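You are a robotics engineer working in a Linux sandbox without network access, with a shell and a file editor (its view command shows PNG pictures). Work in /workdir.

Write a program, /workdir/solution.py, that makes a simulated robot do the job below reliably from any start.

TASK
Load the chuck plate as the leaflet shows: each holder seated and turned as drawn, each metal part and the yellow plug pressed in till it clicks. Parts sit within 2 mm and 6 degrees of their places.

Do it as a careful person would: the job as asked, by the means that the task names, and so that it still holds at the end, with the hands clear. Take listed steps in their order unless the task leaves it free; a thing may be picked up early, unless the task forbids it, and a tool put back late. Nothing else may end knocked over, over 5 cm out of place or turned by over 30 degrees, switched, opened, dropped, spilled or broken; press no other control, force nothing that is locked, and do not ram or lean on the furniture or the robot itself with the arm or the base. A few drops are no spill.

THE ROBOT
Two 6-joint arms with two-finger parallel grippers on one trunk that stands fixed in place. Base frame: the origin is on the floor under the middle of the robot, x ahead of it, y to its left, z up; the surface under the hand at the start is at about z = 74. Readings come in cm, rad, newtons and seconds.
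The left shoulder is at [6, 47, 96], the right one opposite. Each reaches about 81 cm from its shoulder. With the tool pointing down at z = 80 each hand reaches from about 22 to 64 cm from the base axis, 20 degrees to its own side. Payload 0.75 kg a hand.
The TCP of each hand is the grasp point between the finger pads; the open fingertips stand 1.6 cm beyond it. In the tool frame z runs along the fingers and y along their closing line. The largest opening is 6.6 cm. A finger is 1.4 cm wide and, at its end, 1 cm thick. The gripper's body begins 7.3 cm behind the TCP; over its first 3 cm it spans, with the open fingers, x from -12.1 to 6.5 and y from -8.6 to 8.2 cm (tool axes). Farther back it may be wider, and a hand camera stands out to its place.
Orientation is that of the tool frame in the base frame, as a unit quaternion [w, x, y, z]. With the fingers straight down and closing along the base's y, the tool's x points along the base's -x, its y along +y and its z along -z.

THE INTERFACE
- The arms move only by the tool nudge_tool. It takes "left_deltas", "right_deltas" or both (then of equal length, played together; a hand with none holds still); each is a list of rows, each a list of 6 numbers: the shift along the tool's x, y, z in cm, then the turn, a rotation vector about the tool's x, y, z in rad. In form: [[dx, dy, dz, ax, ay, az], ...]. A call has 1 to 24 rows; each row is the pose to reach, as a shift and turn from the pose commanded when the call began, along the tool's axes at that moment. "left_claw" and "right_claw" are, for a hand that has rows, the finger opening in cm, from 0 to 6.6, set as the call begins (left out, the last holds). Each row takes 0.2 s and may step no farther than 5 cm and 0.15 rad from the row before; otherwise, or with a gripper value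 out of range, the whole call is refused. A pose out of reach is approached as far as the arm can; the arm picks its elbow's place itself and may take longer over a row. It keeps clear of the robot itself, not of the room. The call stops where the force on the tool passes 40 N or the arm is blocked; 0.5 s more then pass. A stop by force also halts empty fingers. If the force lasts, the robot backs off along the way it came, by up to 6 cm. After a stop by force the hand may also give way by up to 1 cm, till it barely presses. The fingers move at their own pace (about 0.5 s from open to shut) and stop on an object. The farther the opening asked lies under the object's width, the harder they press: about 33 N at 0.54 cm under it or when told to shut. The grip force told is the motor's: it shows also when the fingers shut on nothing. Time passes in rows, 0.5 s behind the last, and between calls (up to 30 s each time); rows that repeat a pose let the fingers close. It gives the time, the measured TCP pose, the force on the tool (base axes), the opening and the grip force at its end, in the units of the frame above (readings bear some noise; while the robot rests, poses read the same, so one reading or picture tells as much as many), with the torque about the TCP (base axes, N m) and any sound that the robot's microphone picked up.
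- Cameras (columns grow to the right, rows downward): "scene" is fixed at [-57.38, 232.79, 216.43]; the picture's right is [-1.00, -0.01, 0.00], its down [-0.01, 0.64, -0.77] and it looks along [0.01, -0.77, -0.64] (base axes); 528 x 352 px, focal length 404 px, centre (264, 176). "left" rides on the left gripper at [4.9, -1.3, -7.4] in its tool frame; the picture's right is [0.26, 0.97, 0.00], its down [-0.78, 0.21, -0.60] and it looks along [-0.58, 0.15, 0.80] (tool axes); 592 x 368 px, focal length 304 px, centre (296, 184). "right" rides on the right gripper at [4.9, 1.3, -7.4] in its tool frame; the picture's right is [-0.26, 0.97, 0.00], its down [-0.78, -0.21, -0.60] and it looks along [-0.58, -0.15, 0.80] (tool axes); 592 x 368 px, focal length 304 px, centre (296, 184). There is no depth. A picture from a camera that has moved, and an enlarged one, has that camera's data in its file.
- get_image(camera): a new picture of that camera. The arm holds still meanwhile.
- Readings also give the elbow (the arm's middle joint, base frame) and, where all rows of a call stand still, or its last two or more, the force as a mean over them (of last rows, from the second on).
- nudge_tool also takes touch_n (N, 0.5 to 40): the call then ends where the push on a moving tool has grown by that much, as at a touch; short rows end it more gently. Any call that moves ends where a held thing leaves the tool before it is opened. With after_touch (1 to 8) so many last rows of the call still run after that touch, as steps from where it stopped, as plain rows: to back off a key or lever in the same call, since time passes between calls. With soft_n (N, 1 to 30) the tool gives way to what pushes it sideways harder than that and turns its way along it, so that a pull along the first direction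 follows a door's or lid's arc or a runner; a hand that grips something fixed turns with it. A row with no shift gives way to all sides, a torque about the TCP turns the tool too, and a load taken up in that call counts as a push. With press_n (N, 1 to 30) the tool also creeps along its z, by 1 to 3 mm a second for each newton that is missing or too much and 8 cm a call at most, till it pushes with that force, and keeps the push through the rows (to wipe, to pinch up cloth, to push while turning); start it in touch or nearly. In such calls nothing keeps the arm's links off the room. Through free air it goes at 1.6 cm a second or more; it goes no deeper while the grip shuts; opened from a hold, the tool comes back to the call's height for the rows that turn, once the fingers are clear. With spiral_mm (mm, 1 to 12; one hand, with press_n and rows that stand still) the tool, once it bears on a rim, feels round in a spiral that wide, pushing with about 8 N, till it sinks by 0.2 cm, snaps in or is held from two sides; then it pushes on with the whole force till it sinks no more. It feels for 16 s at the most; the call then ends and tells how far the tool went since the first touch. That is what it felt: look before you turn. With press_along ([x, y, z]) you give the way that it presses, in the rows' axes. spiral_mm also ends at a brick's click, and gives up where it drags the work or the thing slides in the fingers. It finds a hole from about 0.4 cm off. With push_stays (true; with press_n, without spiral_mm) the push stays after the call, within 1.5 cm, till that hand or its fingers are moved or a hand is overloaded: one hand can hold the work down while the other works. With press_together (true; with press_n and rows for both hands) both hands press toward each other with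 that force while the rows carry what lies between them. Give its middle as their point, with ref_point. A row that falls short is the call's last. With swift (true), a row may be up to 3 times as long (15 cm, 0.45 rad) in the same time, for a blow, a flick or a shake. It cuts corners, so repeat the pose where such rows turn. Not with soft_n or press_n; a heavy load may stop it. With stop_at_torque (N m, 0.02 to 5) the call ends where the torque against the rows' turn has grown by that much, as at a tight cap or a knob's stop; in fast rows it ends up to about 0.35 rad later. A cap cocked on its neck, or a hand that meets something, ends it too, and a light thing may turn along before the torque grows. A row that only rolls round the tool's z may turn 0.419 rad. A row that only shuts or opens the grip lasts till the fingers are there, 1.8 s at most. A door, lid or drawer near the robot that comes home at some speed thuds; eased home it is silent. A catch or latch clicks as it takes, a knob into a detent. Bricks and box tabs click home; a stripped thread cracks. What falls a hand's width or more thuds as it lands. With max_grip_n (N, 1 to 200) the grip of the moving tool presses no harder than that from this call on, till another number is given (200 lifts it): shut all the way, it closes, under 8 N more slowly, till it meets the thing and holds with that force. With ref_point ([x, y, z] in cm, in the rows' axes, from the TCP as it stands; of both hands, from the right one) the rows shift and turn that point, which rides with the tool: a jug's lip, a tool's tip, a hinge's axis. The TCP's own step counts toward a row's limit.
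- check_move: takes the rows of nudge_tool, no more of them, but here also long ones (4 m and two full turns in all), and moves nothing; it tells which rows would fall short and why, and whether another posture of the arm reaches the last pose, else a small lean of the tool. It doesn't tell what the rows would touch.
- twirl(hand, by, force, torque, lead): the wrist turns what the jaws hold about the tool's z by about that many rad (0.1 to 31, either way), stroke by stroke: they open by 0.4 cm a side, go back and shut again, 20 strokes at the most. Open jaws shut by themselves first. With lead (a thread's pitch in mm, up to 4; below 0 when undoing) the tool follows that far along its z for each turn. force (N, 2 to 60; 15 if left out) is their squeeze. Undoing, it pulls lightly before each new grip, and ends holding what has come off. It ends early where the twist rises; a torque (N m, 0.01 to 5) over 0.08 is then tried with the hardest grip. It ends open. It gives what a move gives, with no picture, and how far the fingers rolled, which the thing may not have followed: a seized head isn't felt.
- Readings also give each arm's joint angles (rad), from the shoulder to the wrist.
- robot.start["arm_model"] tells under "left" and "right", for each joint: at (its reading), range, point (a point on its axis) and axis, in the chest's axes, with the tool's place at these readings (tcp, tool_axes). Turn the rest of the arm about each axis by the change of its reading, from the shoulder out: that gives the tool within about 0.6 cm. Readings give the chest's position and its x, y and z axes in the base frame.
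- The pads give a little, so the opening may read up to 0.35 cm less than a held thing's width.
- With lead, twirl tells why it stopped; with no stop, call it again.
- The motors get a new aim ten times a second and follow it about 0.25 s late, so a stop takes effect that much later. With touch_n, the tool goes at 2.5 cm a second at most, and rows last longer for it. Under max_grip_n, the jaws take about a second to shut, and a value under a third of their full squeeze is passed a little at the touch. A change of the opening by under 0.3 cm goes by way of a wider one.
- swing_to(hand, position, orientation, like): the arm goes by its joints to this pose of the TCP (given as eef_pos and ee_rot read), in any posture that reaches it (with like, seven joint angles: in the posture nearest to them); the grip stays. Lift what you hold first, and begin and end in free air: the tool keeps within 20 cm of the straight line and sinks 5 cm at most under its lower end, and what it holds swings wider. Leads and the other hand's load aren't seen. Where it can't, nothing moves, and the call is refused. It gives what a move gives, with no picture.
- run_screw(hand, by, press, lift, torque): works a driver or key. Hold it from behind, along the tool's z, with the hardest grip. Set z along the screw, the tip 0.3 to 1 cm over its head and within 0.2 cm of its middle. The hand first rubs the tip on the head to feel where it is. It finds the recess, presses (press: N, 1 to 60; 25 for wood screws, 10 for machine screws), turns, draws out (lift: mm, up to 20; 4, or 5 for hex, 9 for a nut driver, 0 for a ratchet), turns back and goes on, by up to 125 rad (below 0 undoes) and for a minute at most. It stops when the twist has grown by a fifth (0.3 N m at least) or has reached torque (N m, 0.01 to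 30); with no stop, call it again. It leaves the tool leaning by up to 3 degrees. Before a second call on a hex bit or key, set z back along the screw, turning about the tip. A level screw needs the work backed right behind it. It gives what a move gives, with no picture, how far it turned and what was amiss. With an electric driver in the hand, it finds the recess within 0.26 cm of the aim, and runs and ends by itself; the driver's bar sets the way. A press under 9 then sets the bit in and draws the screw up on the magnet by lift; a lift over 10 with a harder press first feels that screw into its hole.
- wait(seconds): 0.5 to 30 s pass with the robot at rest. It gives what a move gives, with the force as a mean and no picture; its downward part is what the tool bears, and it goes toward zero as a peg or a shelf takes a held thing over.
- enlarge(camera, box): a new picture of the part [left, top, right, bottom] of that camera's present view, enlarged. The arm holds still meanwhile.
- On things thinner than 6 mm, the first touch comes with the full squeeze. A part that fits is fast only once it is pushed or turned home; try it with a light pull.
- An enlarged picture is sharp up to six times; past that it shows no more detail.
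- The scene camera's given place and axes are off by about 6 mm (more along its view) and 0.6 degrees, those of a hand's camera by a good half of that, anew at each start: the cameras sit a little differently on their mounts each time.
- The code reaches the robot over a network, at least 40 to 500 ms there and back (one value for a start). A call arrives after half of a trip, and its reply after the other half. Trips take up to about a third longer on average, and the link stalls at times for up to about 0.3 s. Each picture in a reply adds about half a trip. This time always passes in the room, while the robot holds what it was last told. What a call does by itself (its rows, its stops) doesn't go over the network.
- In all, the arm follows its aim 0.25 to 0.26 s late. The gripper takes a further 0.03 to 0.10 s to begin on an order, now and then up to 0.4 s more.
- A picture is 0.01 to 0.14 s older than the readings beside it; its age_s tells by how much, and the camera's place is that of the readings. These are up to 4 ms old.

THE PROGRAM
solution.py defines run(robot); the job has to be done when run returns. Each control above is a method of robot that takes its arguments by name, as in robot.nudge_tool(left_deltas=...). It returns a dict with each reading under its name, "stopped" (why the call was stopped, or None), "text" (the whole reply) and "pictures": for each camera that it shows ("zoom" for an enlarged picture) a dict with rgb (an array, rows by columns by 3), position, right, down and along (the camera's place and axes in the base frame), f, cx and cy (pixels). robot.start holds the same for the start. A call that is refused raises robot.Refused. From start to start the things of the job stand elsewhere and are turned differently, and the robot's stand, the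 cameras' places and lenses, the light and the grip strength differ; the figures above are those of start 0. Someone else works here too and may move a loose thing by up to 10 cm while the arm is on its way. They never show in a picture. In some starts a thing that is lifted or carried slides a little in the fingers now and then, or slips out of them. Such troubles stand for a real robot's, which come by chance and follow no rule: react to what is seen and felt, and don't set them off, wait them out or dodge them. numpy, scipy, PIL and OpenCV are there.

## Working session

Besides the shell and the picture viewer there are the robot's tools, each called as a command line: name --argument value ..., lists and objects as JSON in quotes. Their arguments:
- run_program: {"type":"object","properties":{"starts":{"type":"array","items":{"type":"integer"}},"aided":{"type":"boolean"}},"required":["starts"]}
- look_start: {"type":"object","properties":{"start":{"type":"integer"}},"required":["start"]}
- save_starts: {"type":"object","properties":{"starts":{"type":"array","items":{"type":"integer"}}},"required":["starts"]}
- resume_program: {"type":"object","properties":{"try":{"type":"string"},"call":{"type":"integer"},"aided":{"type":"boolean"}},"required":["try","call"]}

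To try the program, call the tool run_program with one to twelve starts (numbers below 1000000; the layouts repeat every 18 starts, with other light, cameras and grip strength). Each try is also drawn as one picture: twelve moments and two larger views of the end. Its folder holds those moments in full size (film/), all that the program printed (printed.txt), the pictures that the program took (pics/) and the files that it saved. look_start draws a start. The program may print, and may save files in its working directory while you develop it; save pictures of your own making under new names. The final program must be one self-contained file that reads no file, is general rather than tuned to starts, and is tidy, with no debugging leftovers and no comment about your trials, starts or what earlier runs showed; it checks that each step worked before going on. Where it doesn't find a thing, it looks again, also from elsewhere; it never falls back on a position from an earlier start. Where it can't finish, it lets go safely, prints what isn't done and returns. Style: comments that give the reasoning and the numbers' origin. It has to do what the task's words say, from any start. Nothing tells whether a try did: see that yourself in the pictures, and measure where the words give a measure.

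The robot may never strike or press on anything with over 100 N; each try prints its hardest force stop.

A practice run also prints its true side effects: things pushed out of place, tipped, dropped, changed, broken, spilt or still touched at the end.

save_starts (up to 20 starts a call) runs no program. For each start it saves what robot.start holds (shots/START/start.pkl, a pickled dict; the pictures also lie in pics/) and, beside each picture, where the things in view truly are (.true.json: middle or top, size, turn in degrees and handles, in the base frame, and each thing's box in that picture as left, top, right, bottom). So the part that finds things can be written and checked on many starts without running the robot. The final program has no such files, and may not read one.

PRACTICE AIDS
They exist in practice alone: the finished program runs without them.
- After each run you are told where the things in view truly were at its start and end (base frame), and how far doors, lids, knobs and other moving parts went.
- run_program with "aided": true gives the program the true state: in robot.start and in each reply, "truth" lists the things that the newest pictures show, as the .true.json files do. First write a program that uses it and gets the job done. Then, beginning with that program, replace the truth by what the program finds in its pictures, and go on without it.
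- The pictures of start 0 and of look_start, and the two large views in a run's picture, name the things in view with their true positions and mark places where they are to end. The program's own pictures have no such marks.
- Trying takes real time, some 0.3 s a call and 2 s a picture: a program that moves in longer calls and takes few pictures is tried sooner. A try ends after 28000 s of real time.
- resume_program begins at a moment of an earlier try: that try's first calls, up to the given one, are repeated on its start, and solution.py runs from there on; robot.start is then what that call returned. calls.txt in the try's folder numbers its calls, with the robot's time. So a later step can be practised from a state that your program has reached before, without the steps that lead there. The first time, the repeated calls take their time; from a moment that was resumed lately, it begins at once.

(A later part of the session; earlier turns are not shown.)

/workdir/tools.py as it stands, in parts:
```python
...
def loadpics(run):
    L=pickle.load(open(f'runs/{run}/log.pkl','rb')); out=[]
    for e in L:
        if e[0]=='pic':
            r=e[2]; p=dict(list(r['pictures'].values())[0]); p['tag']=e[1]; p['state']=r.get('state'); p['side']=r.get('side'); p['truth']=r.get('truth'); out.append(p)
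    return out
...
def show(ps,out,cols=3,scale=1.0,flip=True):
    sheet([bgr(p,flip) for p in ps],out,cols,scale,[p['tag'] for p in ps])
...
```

```bash
cd /workdir; cat dev/meas.py dev/m2.py dev/e3.py
```

```text
import sys; sys.path.insert(0,'/workdir'); sys.path.insert(0,'/workdir/src')
from a_geom import *
from tools import *
np.set_printoptions(precision=3,suppress=True,linewidth=200)
def q2R(q): return Rotation.from_quat([q[1],q[2],q[3],q[0]]).as_matrix()
class M:
    def __init__(s): s.segs=[]; s.solids=[]
    def line(s,a,b): s.segs.append((a,b))
    def loop(s,P):
        for i in range(len(P)): s.line(P[i],P[(i+1)%len(P)])
    def ring(s,xy,z): s.loop([(x,y,z) for x,y in xy])
    def solid(s,P): s.solids.append(np.array(P,float))
    def prism(s,xy,z0,z1,top=True,bot=True,side=True):
        if top: s.ring(xy,z1)
        if bot: s.ring(xy,z0)
        if side:
            for x,y in xy: s.line((x,y,z0),(x,y,z1))
        s.solid([(x,y,z) for x,y in xy for z in (z0,z1)])
def rect(x0,x1,y0,y1,c=0):
    if not c: return [(x0,y0),(x1,y0),(x1,y1),(x0,y1)]
    return [(x0+c,y0),(x1-c,y0),(x1,y0+c),(x1,y1-c),(x1-c,y1),(x0+c,y1),(x0,y1-c),(x0,y0+c)]
def circ(x,y,r,n=12): 
    r=r/(0.5+0.5*np.cos(np.pi/n))/1.0
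    return [(x+r*np.cos(a),y+r*np.sin(a)) for a in np.arange(n)*2*np.pi/n]
def sampling(m,step=0.4):
    S=np.array(m.segs,float); idx=[];fr=[]
    for i,(a,b) in enumerate(S):
        n=max(1,int(norm(b-a)/(step if norm(b-a)<12 else 2*step))); idx+=[i]*n; fr+=list((np.arange(n)+.5)/n)
    return np.array(idx),np.array(fr)[:,None]
def pts(m,smp):
    S=np.array(m.segs,float); i,f=smp
    return S[i,0]*(1-f)+S[i,1]*f, unit(S[i,1]-S[i,0])
def planes(m): return [ConvexHull(P).equations for P in m.solids]
def hidden(PL,eye,X,eps=0.03):
    h=np.zeros(len(X),bool); D=X-eye
    for E in PL:
        a=E[:,:3]@eye+E[:,3]+eps; b=D@E[:,:3].T
        t=-a/np.where(np.abs(b)<1e-9,1e-9,b)
        t0=np.where(b<0,t,0).max(1); t1=np.where(b>=0,t,1).min(1)
        h|=np.maximum(t0,0)<np.minimum(t1,1)
    return h
def proj(p,Xc): return p['f']*Xc[:,:2]/Xc[:,2:]+[p['cx']-.5,p['cy']-.5]
def fingermask(p):
    g=cv2.GaussianBlur(p['rgb'].astype(np.float32),(0,0),1).max(2)
    m=(g<62).astype(np.uint8); m=cv2.morphologyEx(m,cv2.MORPH_OPEN,np.ones((7,7),np.uint8))
    n,lab=cv2.connectedComponents(m); keep=np.zeros_like(m)
    uu,vv=np.meshgrid(np.arange(592),np.arange(368))
    u0=(uu-p['cx'])/p['f']*304+296; v0=(vv-p['cy'])/p['f']*304+184
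    if p['side']=='right': u0=592-u0
    poly=np.zeros((368,592),np.uint8)
    cv2.fillPoly(poly,[np.array([(0,114),(208,93),(210,125),(60,368),(0,368)]),np.array([(395,141),(380,165),(417,368),(592,368),(592,250)])],1)
    keep=poly[np.clip(v0,0,367).astype(int),np.clip(u0,0,591).astype(int)]
    return cv2.dilate(keep,np.ones((int(9*p['f']/304),)*2,np.uint8))>0
def match(p,uv,n,rng):
    if 'img' not in p: p['img']=cv2.GaussianBlur(np.sqrt(p['rgb'].astype(np.float32)/255),(0,0),0.7)
    s=np.arange(-rng-1,rng+1.01,0.5); t=np.c_[-n[:,1],n[:,0]]
    prof=0
    for k in (-1.2,0,1.2):
        xy=(uv[:,None]+k*t[:,None]+s[None,:,None]*n[:,None]).astype(np.float32)
        prof=prof+cv2.remap(p['img'],xy[...,0],xy[...,1],cv2.INTER_LINEAR,borderMode=cv2.BORDER_REPLICATE)/3
    g=norm(prof[:,2:]-prof[:,:-2]); s=s[1:-1]
    pk=(g[:,1:-1]>=g[:,2:])&(g[:,1:-1]>g[:,:-2])
    sc=np.where(pk,np.minimum(g[:,1:-1],0.08),0)*np.exp(-0.5*(s[1:-1]/(0.7*rng))**2)
    j=sc.argmax(1)+1; r=np.arange(len(j)); a,b,c=g[r,j-1],g[r,j],g[r,j+1]
    off=s[j]+0.25*(a-c)/np.minimum(a-2*b+c,-1e-6)
    return off,np.where(sc.max(1)>0.006,np.minimum(b/0.06,1),0)
def visible(p,Tco,X,D,PL):
    Xc=carry(Tco,X); ok=Xc[:,2]>2; uv=proj(p,np.where(ok[:,None],Xc,1))
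    ok&=(uv[:,0]>3)&(uv[:,0]<588)&(uv[:,1]>3)&(uv[:,1]<364)
    if 'fm' not in p: p['fm']=fingermask(p)
    i=np.nonzero(ok)[0]; i=i[~p['fm'][uv[i,1].astype(int),uv[i,0].astype(int)]]
    i=i[~hidden(PL,inverse(Tco)[:3,3],X[i])]
    t=unit(proj(p,carry(Tco,X[i]+0.01*D[i]))-uv[i])
    return i,uv[i],np.c_[-t[:,1],t[:,0]]
def jac(p,Tco,X,n):
    Xc=carry(Tco,X); g=p['f']/Xc[:,2:]*np.c_[n,-(n*Xc[:,:2]).sum(1)/Xc[:,2]]
    return g,Xc
def bundle(build,par,free,views,ranges,step=0.4,prior=0.0,verbose=True,pp=None):
    """views: list of groups; each group = dict(T=camera<-model, pics=[...])"""
    for rng in ranges:
        m=build(par); smp=sampling(m,step); X,D=pts(m,smp); PL=planes(m)
        dX=[(pts(build({**par,k:par[k]+1e-3}),smp)[0]-X)/1e-3 for k in free]
        nf=len(free); H=np.zeros((nf+6*len(views),)*2); B=np.zeros(len(H)); stat=[]
        for vi,v in enumerate(views):
            ix=np.r_[np.arange(nf),nf+6*vi+np.arange(6)]; rs=[]
            for p in v['pics']:
                i,uv,n=visible(p,v['T'],X,D,PL)
                if len(i)<3: continue
                k=max(1,p['f']/304)**0.5
                off,w=match(p,uv,n,int(rng*k)); g,Xc=jac(p,v['T'],X[i],n)
                J=np.column_stack([(g*(d[i]@v['T'][:3,:3].T)).sum(1) for d in dX]+[g,np.cross(Xc,g)])
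                w=w/(1+(off/(0.3*rng*k))**2)
                H[np.ix_(ix,ix)]+=J.T@(J*w[:,None]); B[ix]+=J.T@(w*off); rs+=list(np.abs(off[w>0]))
            H[ix[nf:],ix[nf:]]+=np.array([3,3,3,100,100,100])*(1 if pp is None else pp)
            v['res']=(len(rs),np.median(rs) if rs else 0)
        H[np.arange(nf),np.arange(nf)]+=10
        d=np.linalg.solve(H,B)
        for k,x in zip(free,d): par[k]+=x
        for vi,v in enumerate(views):
            s=d[nf+6*vi:][:6]; v['T']=pose(s[:3],turn(s[3:]))@v['T']
    if verbose:
        sd=np.sqrt(np.diag(np.linalg.inv(H)))
        print(' '.join('%s=%.3f(%.3f)'%(k,par[k],s) for k,s in zip(free,sd)))
def overlay(p,Tco,m,scale=2,step=0.25):
    X,D=pts(m,sampling(m,step)); i,uv,n=visible(p,Tco,X,D,planes(m))
    im=cv2.resize(bgr(p,False),None,fx=scale,fy=scale,interpolation=cv2.INTER_CUBIC); im=(255*(im/255.)**0.75).astype(np.uint8)
    for u in (uv+.5)*scale-.5: cv2.circle(im,(int(round(u[0])),int(round(u[1]))),1 if scale>=2 else 0,(0,0,255),-1)
    return im
def gradmaps(p,sig):
    img=cv2.GaussianBlur(np.sqrt(p['rgb'].astype(np.float32)/255),(0,0),1)
    gx=cv2.Sobel(img,-1,1,0)/8; gy=cv2.Sobel(img,-1,0,1)/8; out=[]
    mag=np.sqrt((gx**2+gy**2).sum(2))+1e-6
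    for a in np.arange(12)*np.pi/12:
        r=norm(gx*np.cos(a)+gy*np.sin(a)); r=np.minimum(mag/0.025,1)*(r/mag)**12
        out.append(cv2.GaussianBlur(r,(0,0),sig))
    return np.array(out)
def coarse(p,Tco,m,tcp_c,lim=7,st=0.8):
    X,D=pts(m,sampling(m,0.8)); i,uv,n=visible(p,Tco,X,D,planes(m)); G=gradmaps(p,2.0)*~p['fm']
    Xc=carry(Tco,X[i]); b=(np.round(np.arctan2(n[:,1],n[:,0])/np.pi*12)%12).astype(int)
    a=np.arange(-lim,lim+.1,st)*DEG; V=np.array(list(itertools.product(a,a,a))); Rs=turn(V)
    Y=np.einsum('kij,nj->kni',Rs,Xc-tcp_c)+tcp_c
    u=p['f']*Y[...,:2]/Y[...,2:]+[p['cx'],p['cy']]
    ok=(u[...,0]>0)&(u[...,0]<591)&(u[...,1]>0)&(u[...,1]<367); u=np.where(ok[...,None],u,0).astype(int)
    sc=(G[b[None],u[...,1],u[...,0]]*ok).mean(1); k=sc.argmax()
    return pose(tcp_c-Rs[k]@tcp_c,Rs[k])@Tco
def toolT(p): return pose(p['state'][p['side']+'_eef_pos'],q2R(p['state'][p['side']+'_ee_rot']))
def groups(P):
    G=[]
    for p in P:
        if p['side'] is None: continue
        if p['tag'].endswith('_z'): G[-1]['pics'].append(p)
        else: G.append(dict(pics=[p],tag=p['tag']))
    return G
import sys; sys.path.insert(0,'/workdir/dev')
import meas
from meas import *
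from scipy.spatial import cKDTree
exec(open('/workdir/src/b_shapes.py').read())
def vis(p,Tco,S):
    X=S.points; eye=inverse(Tco)[:3,3]
    Xc=carry(Tco,X); ok=(Xc[:,2]>2)&S.facing(eye); uv=proj(p,np.where(ok[:,None],Xc,1))
    ok&=(uv[:,0]>3)&(uv[:,0]<588)&(uv[:,1]>3)&(uv[:,1]<364)
    if 'fm' not in p: p['fm']=fingermask(p)
    i=np.nonzero(ok)[0]; i=i[~p['fm'][uv[i,1].astype(int),uv[i,0].astype(int)]]
    i=i[~S.solids.hide(eye,X[i])]
    t=unit(proj(p,carry(Tco,X[i]+0.01*S.tangents[i]))-uv[i])
    return i,uv[i],np.c_[-t[:,1],t[:,0]]
def bundle2(build,par,free,views,ranges,pp=1,common=False):
    for rng in ranges:
        S=build(par); X=S.points; dX=[]
        for k in free:
            S2=build({**par,k:par[k]+1e-4}); d,j=cKDTree(np.c_[S2.points,S2.one+S2.other]).query(np.c_[X,S.one+S.other]); dX.append(np.where(d[:,None]<2e-3,(S2.points[j]-X)/1e-4,0))
        nf=len(free); H=np.zeros((nf+6*len(views),)*2); B=np.zeros(len(H))
        for vi,v in enumerate(views):
            ix=np.r_[np.arange(nf),nf+6*(0 if common else vi)+np.arange(6)]; rs=[]
            for p in v['pics']:
                i,uv,n=vis(p,v['T'],S)
                if len(i)<3: continue
                k=max(1,p['f']/304)**0.5
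                off,w=match(p,uv,n,max(2,int(rng*k))); g,Xc=jac(p,v['T'],X[i],n); g=g@v['T'][:3,:3]
                J=np.column_stack([(g*d[i]).sum(1) for d in dX]+[g,np.cross(X[i],g)])
                w=w/(1+(off/(0.3*rng*k))**2)
                H[np.ix_(ix,ix)]+=J.T@(J*w[:,None]); B[ix]+=J.T@(w*off); rs+=list(np.abs(off[w>0]))
            v['res']=(len(rs),round(float(np.median(rs)),2) if rs else 0)
        H[np.arange(nf,len(H)),np.arange(nf,len(H))]+=np.tile([3,3,3,100,100,100],len(views))*pp
        H[np.arange(nf),np.arange(nf)]+=300
        d=np.linalg.solve(H,B)
        for k,x in zip(free,d): par[k]+=x
        for vi,v in enumerate(views):
            s=d[nf+6*(0 if common else vi):][:6]; v['T']=v['T']@pose(s[:3],turn(s[3:]))
    if free: print(' '.join('%s=%.3f'%(k,par[k]) for k in free))
def ov(p,Tco,S,scale=2):
    i,uv,n=vis(p,Tco,S)
    im=cv2.resize(bgr(p,False),None,fx=scale,fy=scale,interpolation=cv2.INTER_CUBIC); im=(255*(im/255.)**0.75).astype(np.uint8)
    for u in (uv+.5)*scale-.5: im[int(round(u[1])):int(round(u[1]))+2,int(round(u[0])):int(round(u[0]))+2]=(0,0,255)
    return im
O=pose([35.7,5,75])
if __name__=='__main__':
    TT,_=pickle.load(open('tmp/T.pkl','rb'))
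    ALL=groups(loadpics('005_start0')+loadpics('004_start0'))
    G=[g for g in ALL if g['tag'] in TT]
    for g in G: g['T']=TT[g['tag']]
    par=dict(board_shape.__defaults__[0])
    bundle2(board_shape,par,[],G,[3,2]); bundle2(board_shape,par,list(par),G,[3,2,2,2,1.5,1.5])
    print([g['res'] for g in G])
    pickle.dump(({g['tag']:g['T'] for g in G},par),open('tmp/T2.pkl','wb'))
    S=board_shape(par); print(len(S.points))
    sheet([ov(g['pics'][-1],g['T'],S,1.5) for g in G if g['tag'] in ('wide_8_0_10','chuck_0_85','chuck_0_45','chuck_-90_40')],'tmp/a.png',2)
def run(robot):
    L=Arm(robot,'left'); R=Arm(robot,'right')
    movej(L,[33,45,108],DOWN)
    for yaw,claw in ((0,6.6),(90,6.6),(180,6.6),(45,6.6),(0,2.0),(180,0.0),(90,0.0)):
        movej(R,[25,-12,95],Rz(yaw)@DOWN,claw=claw)
        p,Rt=viewpose('left',[25,-12,102],-90,5,36,off=26)
        if yaw==0 and claw==6.6: movej(L,p,Rt)
        robot.wait(seconds=0.5)
        shoot(L,f'grip_{yaw}_{claw}',[25,-12,101],1.8)
        LOG[-1][2]['other']={k:v for k,v in R.r.items() if k!='pictures'}
    for claw in (6.6,5,3.5,2,0):
        L.go(L.cp,claw=claw,hold=5); shoot(L,f'self_{claw}')
    movej(L,[33,45,108],DOWN,claw=6.6)
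    movej(R,[33,-40,106],DOWN,claw=6.6)
    for A,ys in ((L,(35,20,8)),(R,(-35,-20,-5))):
        for y in ys:
            for yaw,tilt,x,z in ((0,10,28,108),(0,30,38,104),(-A.cp[1]/abs(A.cp[1])*60,0,36,104)):
                Rt=Rz(yaw)@Ry(tilt)@DOWN
                if ik(A.side,[x,y,z],Rt) is None: print('skip',y,yaw,tilt); continue
                movej(A,[x,y,z],Rt); shoot(A,f'wide_{y}_{yaw}_{tilt}')
        movej(A,[33,45*-SG[A.side],108],DOWN)
    dump()
```

View /workdir/start0/pics/000_scene.png

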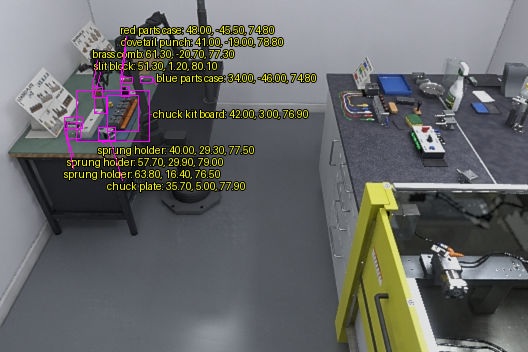

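```bash
cd /workdir; python3 -c "
from tools import *
P=loadpics('004_start0')
print([p['tag'] for p in P])
show([p for p in P if p['tag'].endswith('_z')][:20],'tmp/a.png',4,0.75)
"; cat shots/0/pics/*scene*.true.json | head -80; ls shots/0 shots/0/pics; ls runs/004_start0; cat runs/004_start0/printed.txt | tail -30
```

```text
['h_up_0_45', 'h_up_0_45_z', 'h_up_-60_45', 'h_up_-60_45_z', 'h_up_-90_45', 'h_up_-90_45_z', 'h_up_60_50', 'h_up_60_50_z', 'h_ly_0_45', 'h_ly_0_45_z', 'h_ly_-90_45', 'h_ly_-90_45_z', 'h_ly_-150_50', 'h_ly_-150_50_z', 'h_ly_90_60', 'h_ly_90_60_z', 'h_ly_0_85', 'h_ly_0_85_z', 'chuck_0_85', 'chuck_0_85_z', 'chuck_-90_40', 'chuck_-90_40_z', 'chuck_0_45', 'chuck_0_45_z', 'leaf_-15_25', 'leafz', 'leafz', 'leafz', 'leafz', 'leafz', 'comb_0_45', 'comb_0_45_z', 'comb_45_45', 'comb_45_45_z', 'punch_0_45', 'punch_0_45_z', 'punch_24_40', 'punch_24_40_z', 'punch_114_40', 'punch_114_40_z', 'punch_160_50', 'punch_160_50_z', 'punch_-66_60', 'punch_-66_60_z', 'punch_30_85', 'punch_30_85_z', 'plug_90_40', 'plug_90_40_z', 'slit_0_45', 'slit_0_45_z', 'slit_45_40', 'slit_45_40_z', 'slit_90_40', 'slit_90_40_z']
{"time_s": 0.0, "things": [{"name": "sprung holder", "centre": [40.0, 29.3, 77.5], "size": [5.0, 5.6, 10.0], "yaw": 168.0, "tilt": 90, "foot_top_z": [75.0, 80.0], "box": [98, 127, 115, 140]}, {"name": "sprung holder", "centre": [57.7, 29.9, 79.0], "size": [5.0, 5.6, 10.0], "yaw": -93.0, "tilt": 0, "foot_top_z": [74.0, 84.0], "box": [67, 122, 80, 138]}, {"name": "sprung holder", "centre": [63.8, 16.4, 76.5], "size": [5.0, 5.6, 10.0], "yaw": -180.0, "tilt": 90, "foot_top_z": [74.0, 79.0], "box": [64, 117, 82, 128]}, {"name": "slit block", "centre": [51.3, 1.2, 80.1], "size": [2.6, 4.9, 10.2], "yaw": -91.0, "tilt": 0, "foot_top_z": [75.0, 85.2], "box": [94, 97, 106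, 113]}, {"name": "brass comb", "centre": [61.3, -20.7, 77.3], "size": [2.6, 4.9, 6.6], "yaw": -55.0, "tilt": 0, "foot_top_z": [74.0, 80.6], "box": [92, 87, 102, 97]}, {"name": "dovetail punch", "centre": [41.0, -19.0, 78.8], "size": [2.6, 4.9, 7.6], "yaw": 114.0, "tilt": 0, "foot_top_z": [75.0, 82.6], "box": [121, 86, 129, 96]}, {"name": "blanking plug", "centre": [46.7, -3.9, 77.0], "size": [3.0, 3.0, 4.0], "yaw": 134.0, "tilt": 0, "foot_top_z": [75.0, 79.0]}, {"name": "chuck plate", "centre": [35.7, 5.0, 77.9], "size": [37.0, 11.6, 5.8], "yaw": -90.0, "tilt": 0, "foot_top_z": [75.0, 80.7], "box": [107, 95, 138, 131]}, {"name": "chuck kit board", "centre": [42.0, 3.0, 76.9], "size": [60.0, 30.0, 5.8], "yaw": -90.0, "tilt": 0, "foot_top_z": [74.0, 79.8], "box": [76, 90, 149, 141]}, {"name": "blue parts case", "centre": [34.0, -46.0, 74.8], "size": [8.8, 5.0, 1.7], "yaw": -8.0, "tilt": 0, "foot_top_z": [74.0, 75.7], "box": [140, 77, 152, 82]}, {"name": "red parts case", "centre": [48.0, -45.5, 74.8], "size": [8.8, 5.0, 1.7], "yaw": 7.0, "tilt": 0, "foot_top_z": [74.0, 75.7], "box": [120, 77, 132, 82]}]}shots/0:
pics
start.pkl

shots/0/pics:
000_left.json
000_left.png
000_left.true.json
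000_right.json
000_right.png
000_right.true.json
000_scene.json
000_scene.png
000_scene.true.json
calls.txt
film
film.png
log.pkl
pics
printed.txt
solution.py
left cmd [52.69 41.17 93.42] err [-0.17  0.03 -0.16] [-0.21  0.13  0.05] F [-12.6   0.   -1.7] w 6.6
left cmd [59.   42.17 93.42] err [-0.12 -0.21 -0.2 ] [-0.65  0.45  0.26] F [-18.4  -1.   -1.5] w 6.6
skip h_up -135 55 [64.70137581 35.06289818 93.70761236]
left cmd [51.05 20.98 94.44] err [-0.07 -0.25 -1.05] [ 0.15  1.1  -0.22] F [ 17.2 -12.2   0.6] w 6.6
skip h_up 0 80 [55.69753469 31.2        96.05844171]
left cmd [25.61 30.6  93.04] err [ 0.09 -0.07 -0.02] [-0.31 -0.14  0.53] F [ 4.8 -7.   0.9] w 6.6
left cmd [41.3  43.69 93.04] err [-0.28 -0.2  -0.11] [-0.73  0.18  0.14] F [-10.   -1.8  -2.3] w 6.6
left cmd [51.89 34.66 94.24] err [-0.22 -0.1  -0.06] [-0.56  0.46  0.36] F [-10.2   2.4  -0.7] w 6.6
left cmd [38.7  20.93 93.64] err [ 0.16 -0.02 -0.42] [0.35 0.73 0.01] F [11.8 -8.6  0.4] w 6.6
left cmd [39.4  30.6  93.67] err [-0.21 -0.11  0.03] [0.05 0.07 0.22] F [-11.    4.6  -1.3] w 6.6
left cmd [36.67 19.8  92.18] err [-0.13  0.04  0.1 ] [ 0.18  0.07 -0.27] F [-10.    7.3  -0.3] w 6.6
left cmd [38.3  34.19 93.23] err [ 0.14 -0.18 -0.29] [-0.1   0.84 -0.33] F [10.6 -2.7 -0.1] w 6.6
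left cmd [22.61 19.8  94.54] err [ 0.19 -0.08 -0.12] [ 0.21 -0.14  0.15] F [ 4.4 -9.9  0.3] w 6.6
left cmd [51.39 18.48 98.91] err [-0.21 -0.08 -0.27] [0.09 0.56 0.46] F [-8.8  7.  -1.4] w 6.6
left cmd [ 33.  45. 108.] err [ 0.18  0.1  -0.16] [-0.69 -0.   -0.  ] F [ 9.1 -0.8  3.2] w 6.6
right cmd [ 48.33 -22.    91.43] err [-0.39  0.02 -0.08] [0.23 0.67 0.03] F [-7.4 -5.   1.7] w 6.58
right cmd [ 53.05 -30.79  91.43] err [-0.26 -0.04  0.02] [ 0.48  0.52 -0.06] F [-5.9 -1.8  1.7] w 6.58
skip comb 100 45 [ 64.83288156 -33.24956531  91.42705879]
skip comb 30 85 [ 61.4344898  -22.12346298  93.47186084]
right cmd [ 28.03 -20.3   92.93] err [ 0.01  0.13 -0.31] [0.  0.2 0. ] F [ 5.1  8.5 -0.7] w 6.58
right cmd [ 27.2  -26.57  93.03] err [-0.08  0.13  0.  ] [-0.27  0.03 -0.3 ] F [5.2 7.1 0.1] w 6.58
right cmd [ 48.57 -32.8   93.03] err [-0.2  -0.06 -0.07] [ 0.23  0.15 -0.11] F [-11.5  -2.   -1. ] w 6.58
right cmd [ 52.43 -21.78  94.  ] err [-0.19  0.06  0.13] [ 0.68  0.25 -0.46] F [-15.8  -8.3  -3.1] w 6.58
right cmd [ 36.81 -12.79  93.21] err [ 0.11  0.03 -0.61] [-0.59  0.88 -0.09] F [ 9.8 10.2 -0.1] w 6.58
right cmd [ 41.13 -20.42  94.97] err [-0.07  0.05  0.15] [ 0.21 -0.14 -0.11] F [-9.1 -6.4 -2.7] w 6.58
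right cmd [ 48.   -19.59  91.23] err [-0.12  0.07 -0.87] [-0.49  1.33 -0.07] F [14.1  6.4 -2.3] w 6.58
skip plug 45 75 [45.21901382 -7.21946381 92.82280814]
right cmd [36.91 -0.1  95.54] err [-0.05 -0.05  0.2 ] [ 0.06 -0.02  0.36] F [ -7.3 -16.1  -2.8] w 6.58
right cmd [ 41.13 -10.81  94.23] err [-0.03  0.08 -0.72] [-0.71  0.4  -0.42] F [ 8.4 10.  -1.6] w 6.58
right cmd [ 52.6  -14.49  94.23] err [-0.1  -0.24  0.07] [ 0.1   0.11 -0.14] F [-13.4  -7.8  -1.2] w 6.58
```

View /workdir/tmp/a.png

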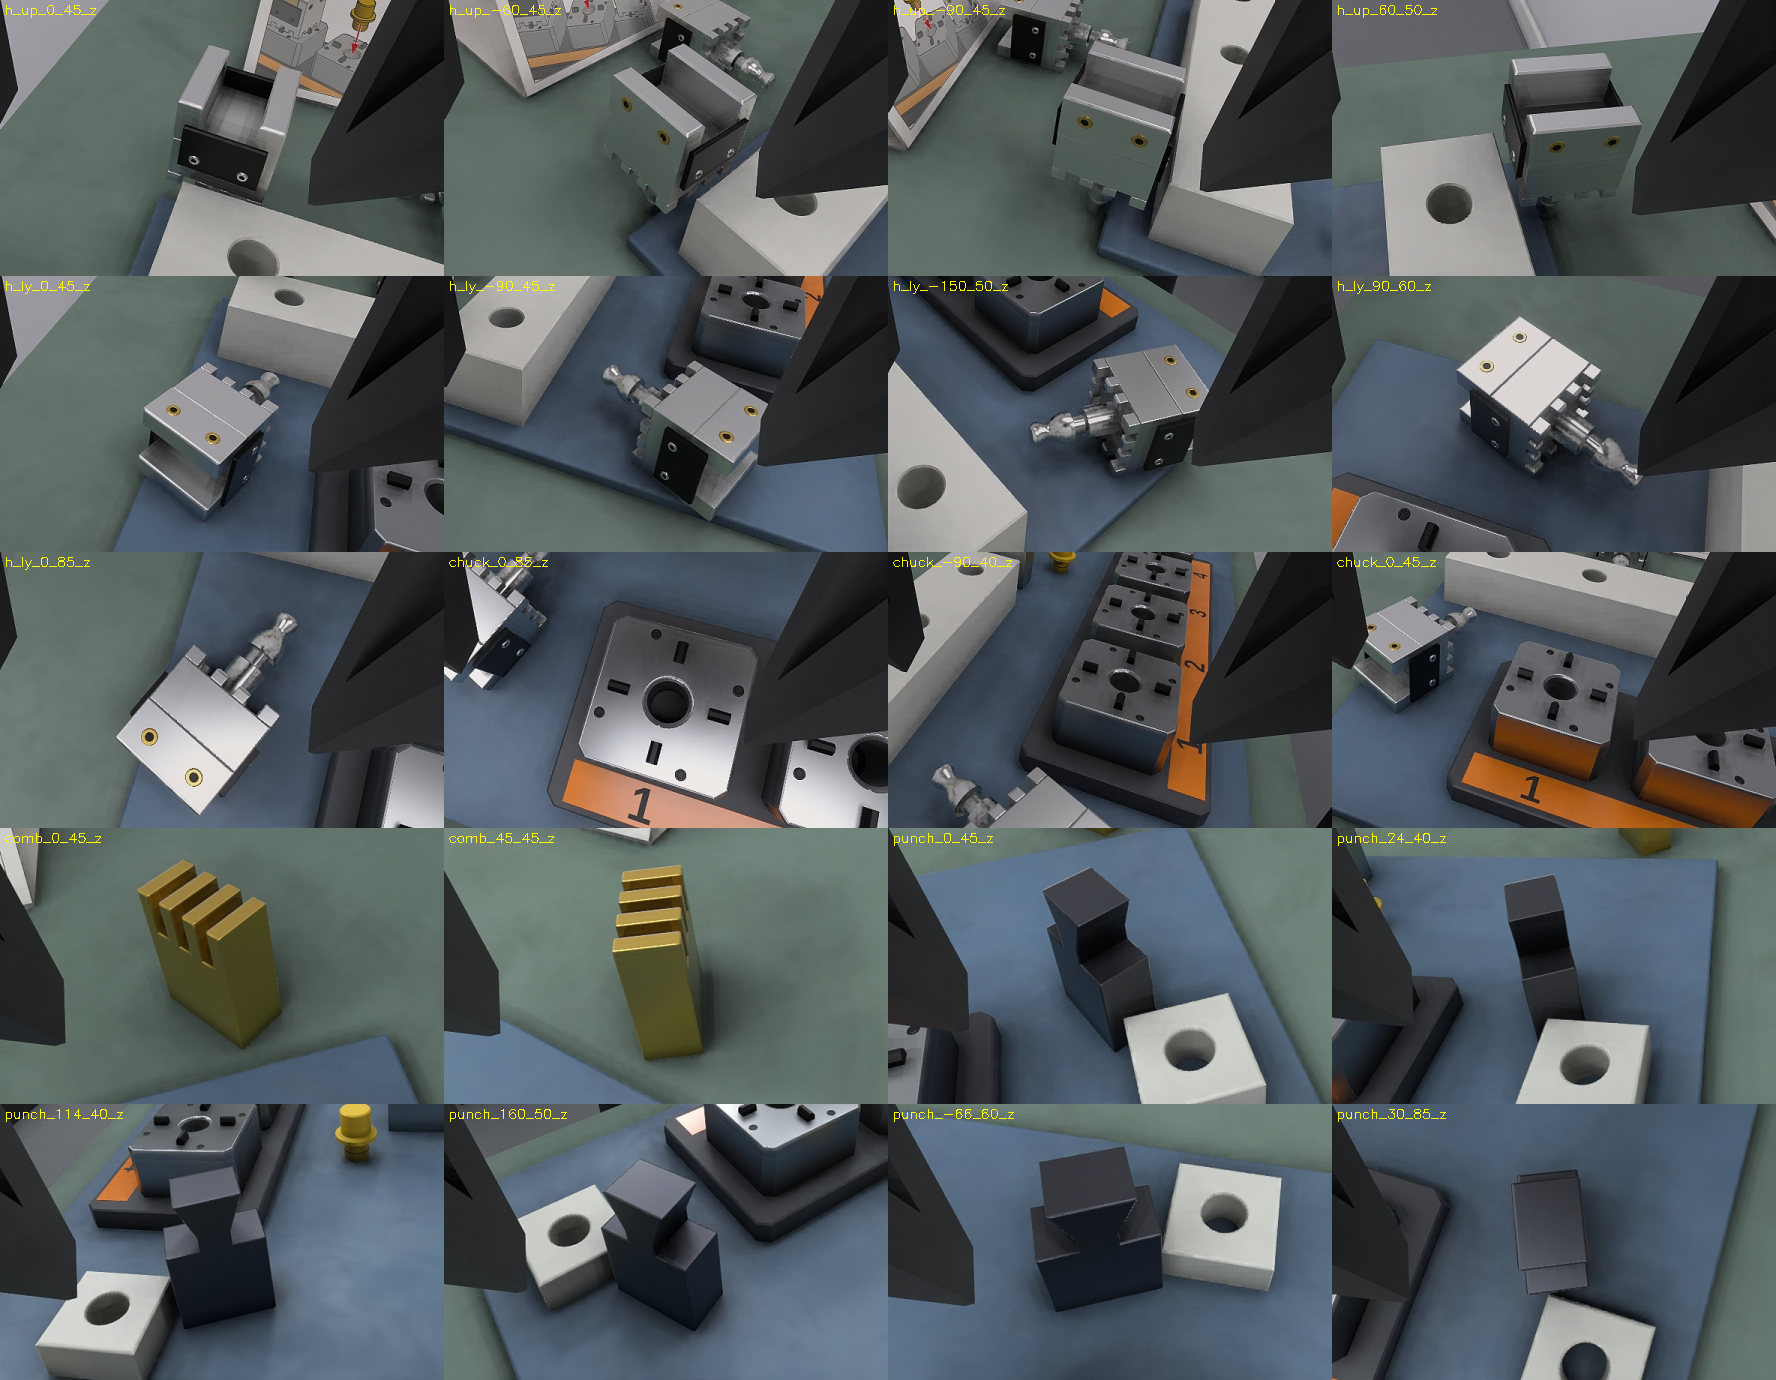

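```bash
cd /workdir; python3 - <<'E'
import json,glob,pickle
for s in range(18):
    d={}
    th=json.load(open(f'shots/{s}/pics/000_scene.true.json'))['things']
    st=pickle.load(open(f'shots/{s}/start.pkl','rb'))
    o=[]
    for t in th:
        n=t['name'].split()[-1][:4] if 'slit' not in t['name'] else 'slit'
        if n in('boar',): continue
        c=t['centre']; o.append(f"{n}({c[0]:.0f},{c[1]:.0f},{c[2]:.1f}|{t['yaw']:.0f}"+(f" T{t['tilt']}" if t['tilt'] else '')+")")
    print(s,' '.join(o),'L',[round(x) for x in st['left_eef_pos']],'R',[round(x) for x in st['right_eef_pos']])
print(st.keys()); print(st['text'][:1500]); print(st['arm_model']['left'])
E
```

```text
0 hold(40,29,77.5|168 T90) hold(58,30,79.0|-93) hold(64,16,76.5|-180 T90) slit(51,1,80.1|-91) comb(61,-21,77.3|-55) punc(41,-19,78.8|114) plug(47,-4,77.0|134) plat(36,5,77.9|-90) case(34,-46,74.8|-8) case(48,-46,74.8|7) L [36, 21, 104] R [33, -11, 98]
1 hold(58,14,79.0|-4) hold(59,6,79.0|56) hold(61,29,79.0|-107) slit(61,-21,79.1|143) comb(52,-22,78.3|-108) punc(47,-6,78.8|74) plug(34,-31,76.0|-38) plat(36,5,77.9|-90) L [33, 71, 108] R [31, -17, 110]
2 hold(61,5,79.0|-161) hold(46,-6,80.0|15) hold(54,-8,80.0|-162) slit(30,-26,80.1|178) comb(63,-23,75.3|-178 T90) punc(47,-31,78.8|-38) plug(38,-22,77.0|-124) plat(36,0,77.9|-90) case(34,-51,74.8|-8) case(48,-50,74.8|7) L [29, 4, 104] R [33, -25, 108]Traceback (most recent call last):
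  File "<stdin>", line 10, in <module>
KeyError: 'yaw'
```

```bash
cd /workdir; python3 -c "
from tools import *
P=loadpics('004_start0')
show([p for p in P if p['tag'].startswith('leaf') or p['tag'].startswith('slit') and p['tag'].endswith('z')],'tmp/a.png',3,1)
"
```

```text
(no output)
```

```bash
cd /workdir; python3 - <<'E'
import json,glob,pickle
for s in range(18):
    d={}
    th=json.load(open(f'shots/{s}/pics/000_scene.true.json'))['things']
    st=pickle.load(open(f'shots/{s}/start.pkl','rb'))
    o=[]
    for t in th:
        n=t['name'].split()[-1][:4] if 'slit' not in t['name'] else 'slit'
        if n in('boar','case'): continue
        c=t['centre']; o.append(f"{n}({c[0]:.0f},{c[1]:.0f},{c[2]:.1f}|{t.get('yaw',0):.0f}"+(f" T{t['tilt']}" if t.get('tilt') else '')+")")
    print(s,' '.join(o),'L',[round(x) for x in st['left_eef_pos']],'R',[round(x) for x in st['right_eef_pos']])
print(st.keys()); print(st['text'][:1500]); print(st['arm_model']['left'])
E
```

```text
0 hold(40,29,77.5|168 T90) hold(58,30,79.0|-93) hold(64,16,76.5|-180 T90) slit(51,1,80.1|-91) comb(61,-21,77.3|-55) punc(41,-19,78.8|114) plug(47,-4,77.0|134) plat(36,5,77.9|-90) L [36, 21, 104] R [33, -11, 98]
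1 hold(58,14,79.0|-4) hold(59,6,79.0|56) hold(61,29,79.0|-107) slit(61,-21,79.1|143) comb(52,-22,78.3|-108) punc(47,-6,78.8|74) plug(34,-31,76.0|-38) plat(36,5,77.9|-90) L [33, 71, 108] R [31, -17, 110]
2 hold(61,5,79.0|-161) hold(46,-6,80.0|15) hold(54,-8,80.0|-162) slit(30,-26,80.1|178) comb(63,-23,75.3|-178 T90) punc(47,-31,78.8|-38) plug(38,-22,77.0|-124) plat(36,0,77.9|-90) L [29, 4, 104] R [33, -25, 108]
3 hold(58,22,79.0|178) hold(47,6,80.3|166 T3) hold(59,-14,79.0|-51) slit(48,-17,80.1|-171) comb(29,-36,78.3|105) punc(59,-30,77.8|6) plug(45,-29,77.0|18) plat(36,-5,77.9|-90) wall(38,-68,74.1|0) top(38,-71,74.1|0) wall(38,-74,74.1|0) ear(46,-75,74.1|0) leaf(76,0,87.3|-84) L [35, 5, 97] R [43, -41, 100]
4 hold(60,17,79.0|55) hold(59,28,79.0|-79) hold(51,9,80.0|-151) slit(41,-13,80.1|-163) comb(46,-4,78.3|-23) punc(61,6,77.8|-158) plug(55,-16,77.0|84) plat(36,15,77.9|-90) L [30, 74, 102] R [34, -8, 100]
5 hold(47,26,79.0|125) hold(45,5,77.9|-55 T61) hold(60,13,79.0|-63) slit(37,-44,75.3|0 T90) comb(54,-6,78.3|108) punc(48,-33,78.8|-53) plug(55,-15,77.0|136) plat(36,-5,77.9|-90) L [37, 20, 101] R [33, -12, 104]
6 hold(51,7,80.0|180) hold(66,33,79.0|-89) hold(68,12,76.5|151 T90) slit(50,-15,80.1|89) comb(33,-18,78.3|-118) punc(54,-22,78.8|-111) plat(41,10,77.9|-90) L [37, 19, 100] R [31, -16, 107]
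7 hold(49,26,79.0|125) hold(61,12,79.0|-13) hold(60,1,76.8|139 T90) slit(53,-19,80.1|32) comb(43,-35,78.3|-38) punc(45,-4,78.8|162) plug(30,-36,77.0|143) plat(36,-5,77.9|-90) leaf(76,-8,87.3|-93) L [37, 65, 101] R [44, -27, 101]
8 hold(56,24,79.0|41) hold(46,-1,80.0|176) hold(59,-4,79.0|176) slit(40,-41,79.1|151) comb(46,-9,78.3|85) punc(48,-36,78.8|23) plug(61,-21,76.0|-101) plat(36,-5,77.9|-90) L [33, 13, 102] R [32, -14, 106]
9 hold(46,15,80.0|91) hold(60,17,79.0|-138) hold(60,3,79.0|70) slit(66,-9,76.4|-68 T90) comb(44,-36,75.3|88 T90) punc(48,-23,78.8|18) plat(36,0,77.9|-90) L [36, 67, 100] R [36, -21, 105]
10 hold(58,22,79.0|65) hold(50,4,79.0|180 T44) hold(65,-29,79.0|-132) slit(52,-35,80.1|-124) comb(67,-22,75.3|-174 T90) punc(32,-41,78.8|-58) plug(38,-32,77.0|109) plat(41,-10,77.9|-90) L [28, 5, 104] R [34, -28, 110]
11 hold(46,-6,77.8|170 T90) hold(59,-7,79.0|122) hold(55,25,79.0|165) slit(46,-22,80.1|-9) comb(62,-28,75.3|-147 T90) punc(44,-33,78.8|88) plug(50,-11,77.0|103) plat(36,-5,77.9|-90) L [34, 11, 98] R [33, -13, 104]
12 hold(55,26,79.0|12) hold(46,25,79.0|115) hold(60,14,79.0|127) slit(44,-31,80.1|-131) punc(53,-27,78.8|79) ear(30,-75,74.1|0) top(38,-71,74.1|0) wall(38,-74,74.1|0) wall(38,-68,74.1|0) wall(30,-86,74.1|0) ear(46,-75,74.1|0) mail(38,-86,74.1|-90) wall(46,-86,74.1|0) wing(54,-76,74.1|0) L [33, 71, 100] R [32, -72, 107]
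13 hold(50,21,79.0|-47) hold(45,2,78.9|-180 T44) hold(59,-10,79.0|73) slit(54,-26,80.1|-157) comb(38,-32,78.3|-103) punc(28,-40,78.8|-149) plug(53,-41,77.0|10) plat(36,-10,77.9|-90) L [35, 6, 103] R [34, -25, 109]
14 hold(58,24,79.0|81) hold(63,7,76.8|96 T90) hold(51,-10,80.0|-75) slit(50,-33,80.1|-97) comb(62,-12,75.3|26 T90) punc(51,-26,78.8|-152) plug(58,-29,76.0|-74) plat(36,-5,77.9|-90) L [35, 68, 101] R [36, -21, 103]
15 hold(53,32,79.0|90) hold(58,-2,79.0|148) hold(36,-23,80.0|-78) slit(32,-35,79.1|8) comb(45,-29,78.3|-145) punc(47,-14,78.8|5) plug(44,-22,77.0|100) plat(36,0,77.9|-90) L [35, 4, 100] R [33, -25, 110]
16 hold(64,4,76.8|88 T90) hold(64,-5,76.5|135 T90) hold(53,20,79.0|-12) slit(50,-39,80.1|93) comb(62,-15,75.3|-35 T90) punc(44,-36,78.8|-126) plug(48,-21,77.0|-102) plat(36,-10,77.9|-90) L [38, 17, 98] R [32, -14, 102]
17 hold(51,27,79.0|118) hold(46,1,77.8|-15 T90) hold(59,17,79.0|-75) slit(57,-32,80.1|-87) comb(46,-13,78.3|-123) punc(28,-36,78.8|-106) plug(57,-16,77.0|22) plat(36,-5,77.9|-90) L [32, 73, 107] R [34, -10, 103]
dict_keys(['stopped', 'text', 'clock', 'left_eef_pos', 'left_ee_rot', 'left_contact_force', 'left_moment', 'left_gripper_width', 'left_grip_force', 'left_joint angles', 'left_elbow', 'right_eef_pos', 'right_ee_rot', 'right_contact_force', 'right_moment', 'right_gripper_width', 'right_grip_force', 'right_joint angles', 'right_elbow', 'chest position', 'chest axes', 'pictures', 'arm_model'])
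clock: 0.0
left_eef_pos: [31.68, 72.76, 106.97]
left_ee_rot: [-0.01, -0.002, 1.0, -0.01]
left_contact_force: [0.6, -0.4, -0.9]
left_moment: [-0.07, 0.03, 0.01]
left_gripper_width: 6.62
left_grip_force: 0.1
left_joint angles: [-0.787, 0.031, 0.0, 1.501, 0.0, 1.637, -0.784]
left_elbow: [10.87, 51.99, 125.65]
right_eef_pos: [33.82, -9.86, 102.88]
right_ee_rot: [-0.004, -0.002, 1.0, -0.007]
right_contact_force: [-0.6, -0.6, -0.7]
right_moment: [-0.01, -0.04, 0.03]
right_gripper_width: 6.59
right_grip_force: 0.0
right_joint angles: [0.927, 0.384, 0.0, 1.143, 0.0, 1.63, 0.923]
right_elbow: [16.04, -33.47, 121.67]
chest position: [0.0, 0.01, 95.98]
chest axes: [[1.0, 0.0, 0.0], [0.0, 1.0, 0.0], [0.0, 0.0, 1.0]]
{'at': [-0.78645, 0.03211, 0.0, 1.50029, 0.0, 1.63677, -0.784], 'range': [[-3.05433, 3.05433], [-1.81514, 1.22173], [0.0, 0.0], [0.03491, 3.10669], [-3.05433, 3.05433], [-1.8326, 2.19911], [-3.05433, 3.05433]], 'point': [[6.0, 47.0, -4.8], [6.0, 47.0, 0.0], [6.0, 47.0, 0.0], [10.88, 51.9, 29.79], [25.0, 66.04, 30.56], [32.06, 73.12, 30.94], [31.85, 72.91, 20.47]], 'axis': [[0.0, 0.0, -1.0], [-0.7079, 0.7063, 0.0], [0.0, 0.0, 0.0], [-0.7079, 0.7063, 0.0], [-0.7058, -0.7074, -0.0384], [-0.7079, 0.7063, 0.0001], [0.0195, 0.0195, 0.9996]], 'slides': [False, False, False, False, False, False, False], 'tcp': [31.68, 72.73, 10.98], 'tool_axes': [[-0.9998, -0.0031, 0.0188], [-0.0035, 0.9998, -0.0194], [-0.0188, -0.0195, -0.9996]]}
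```

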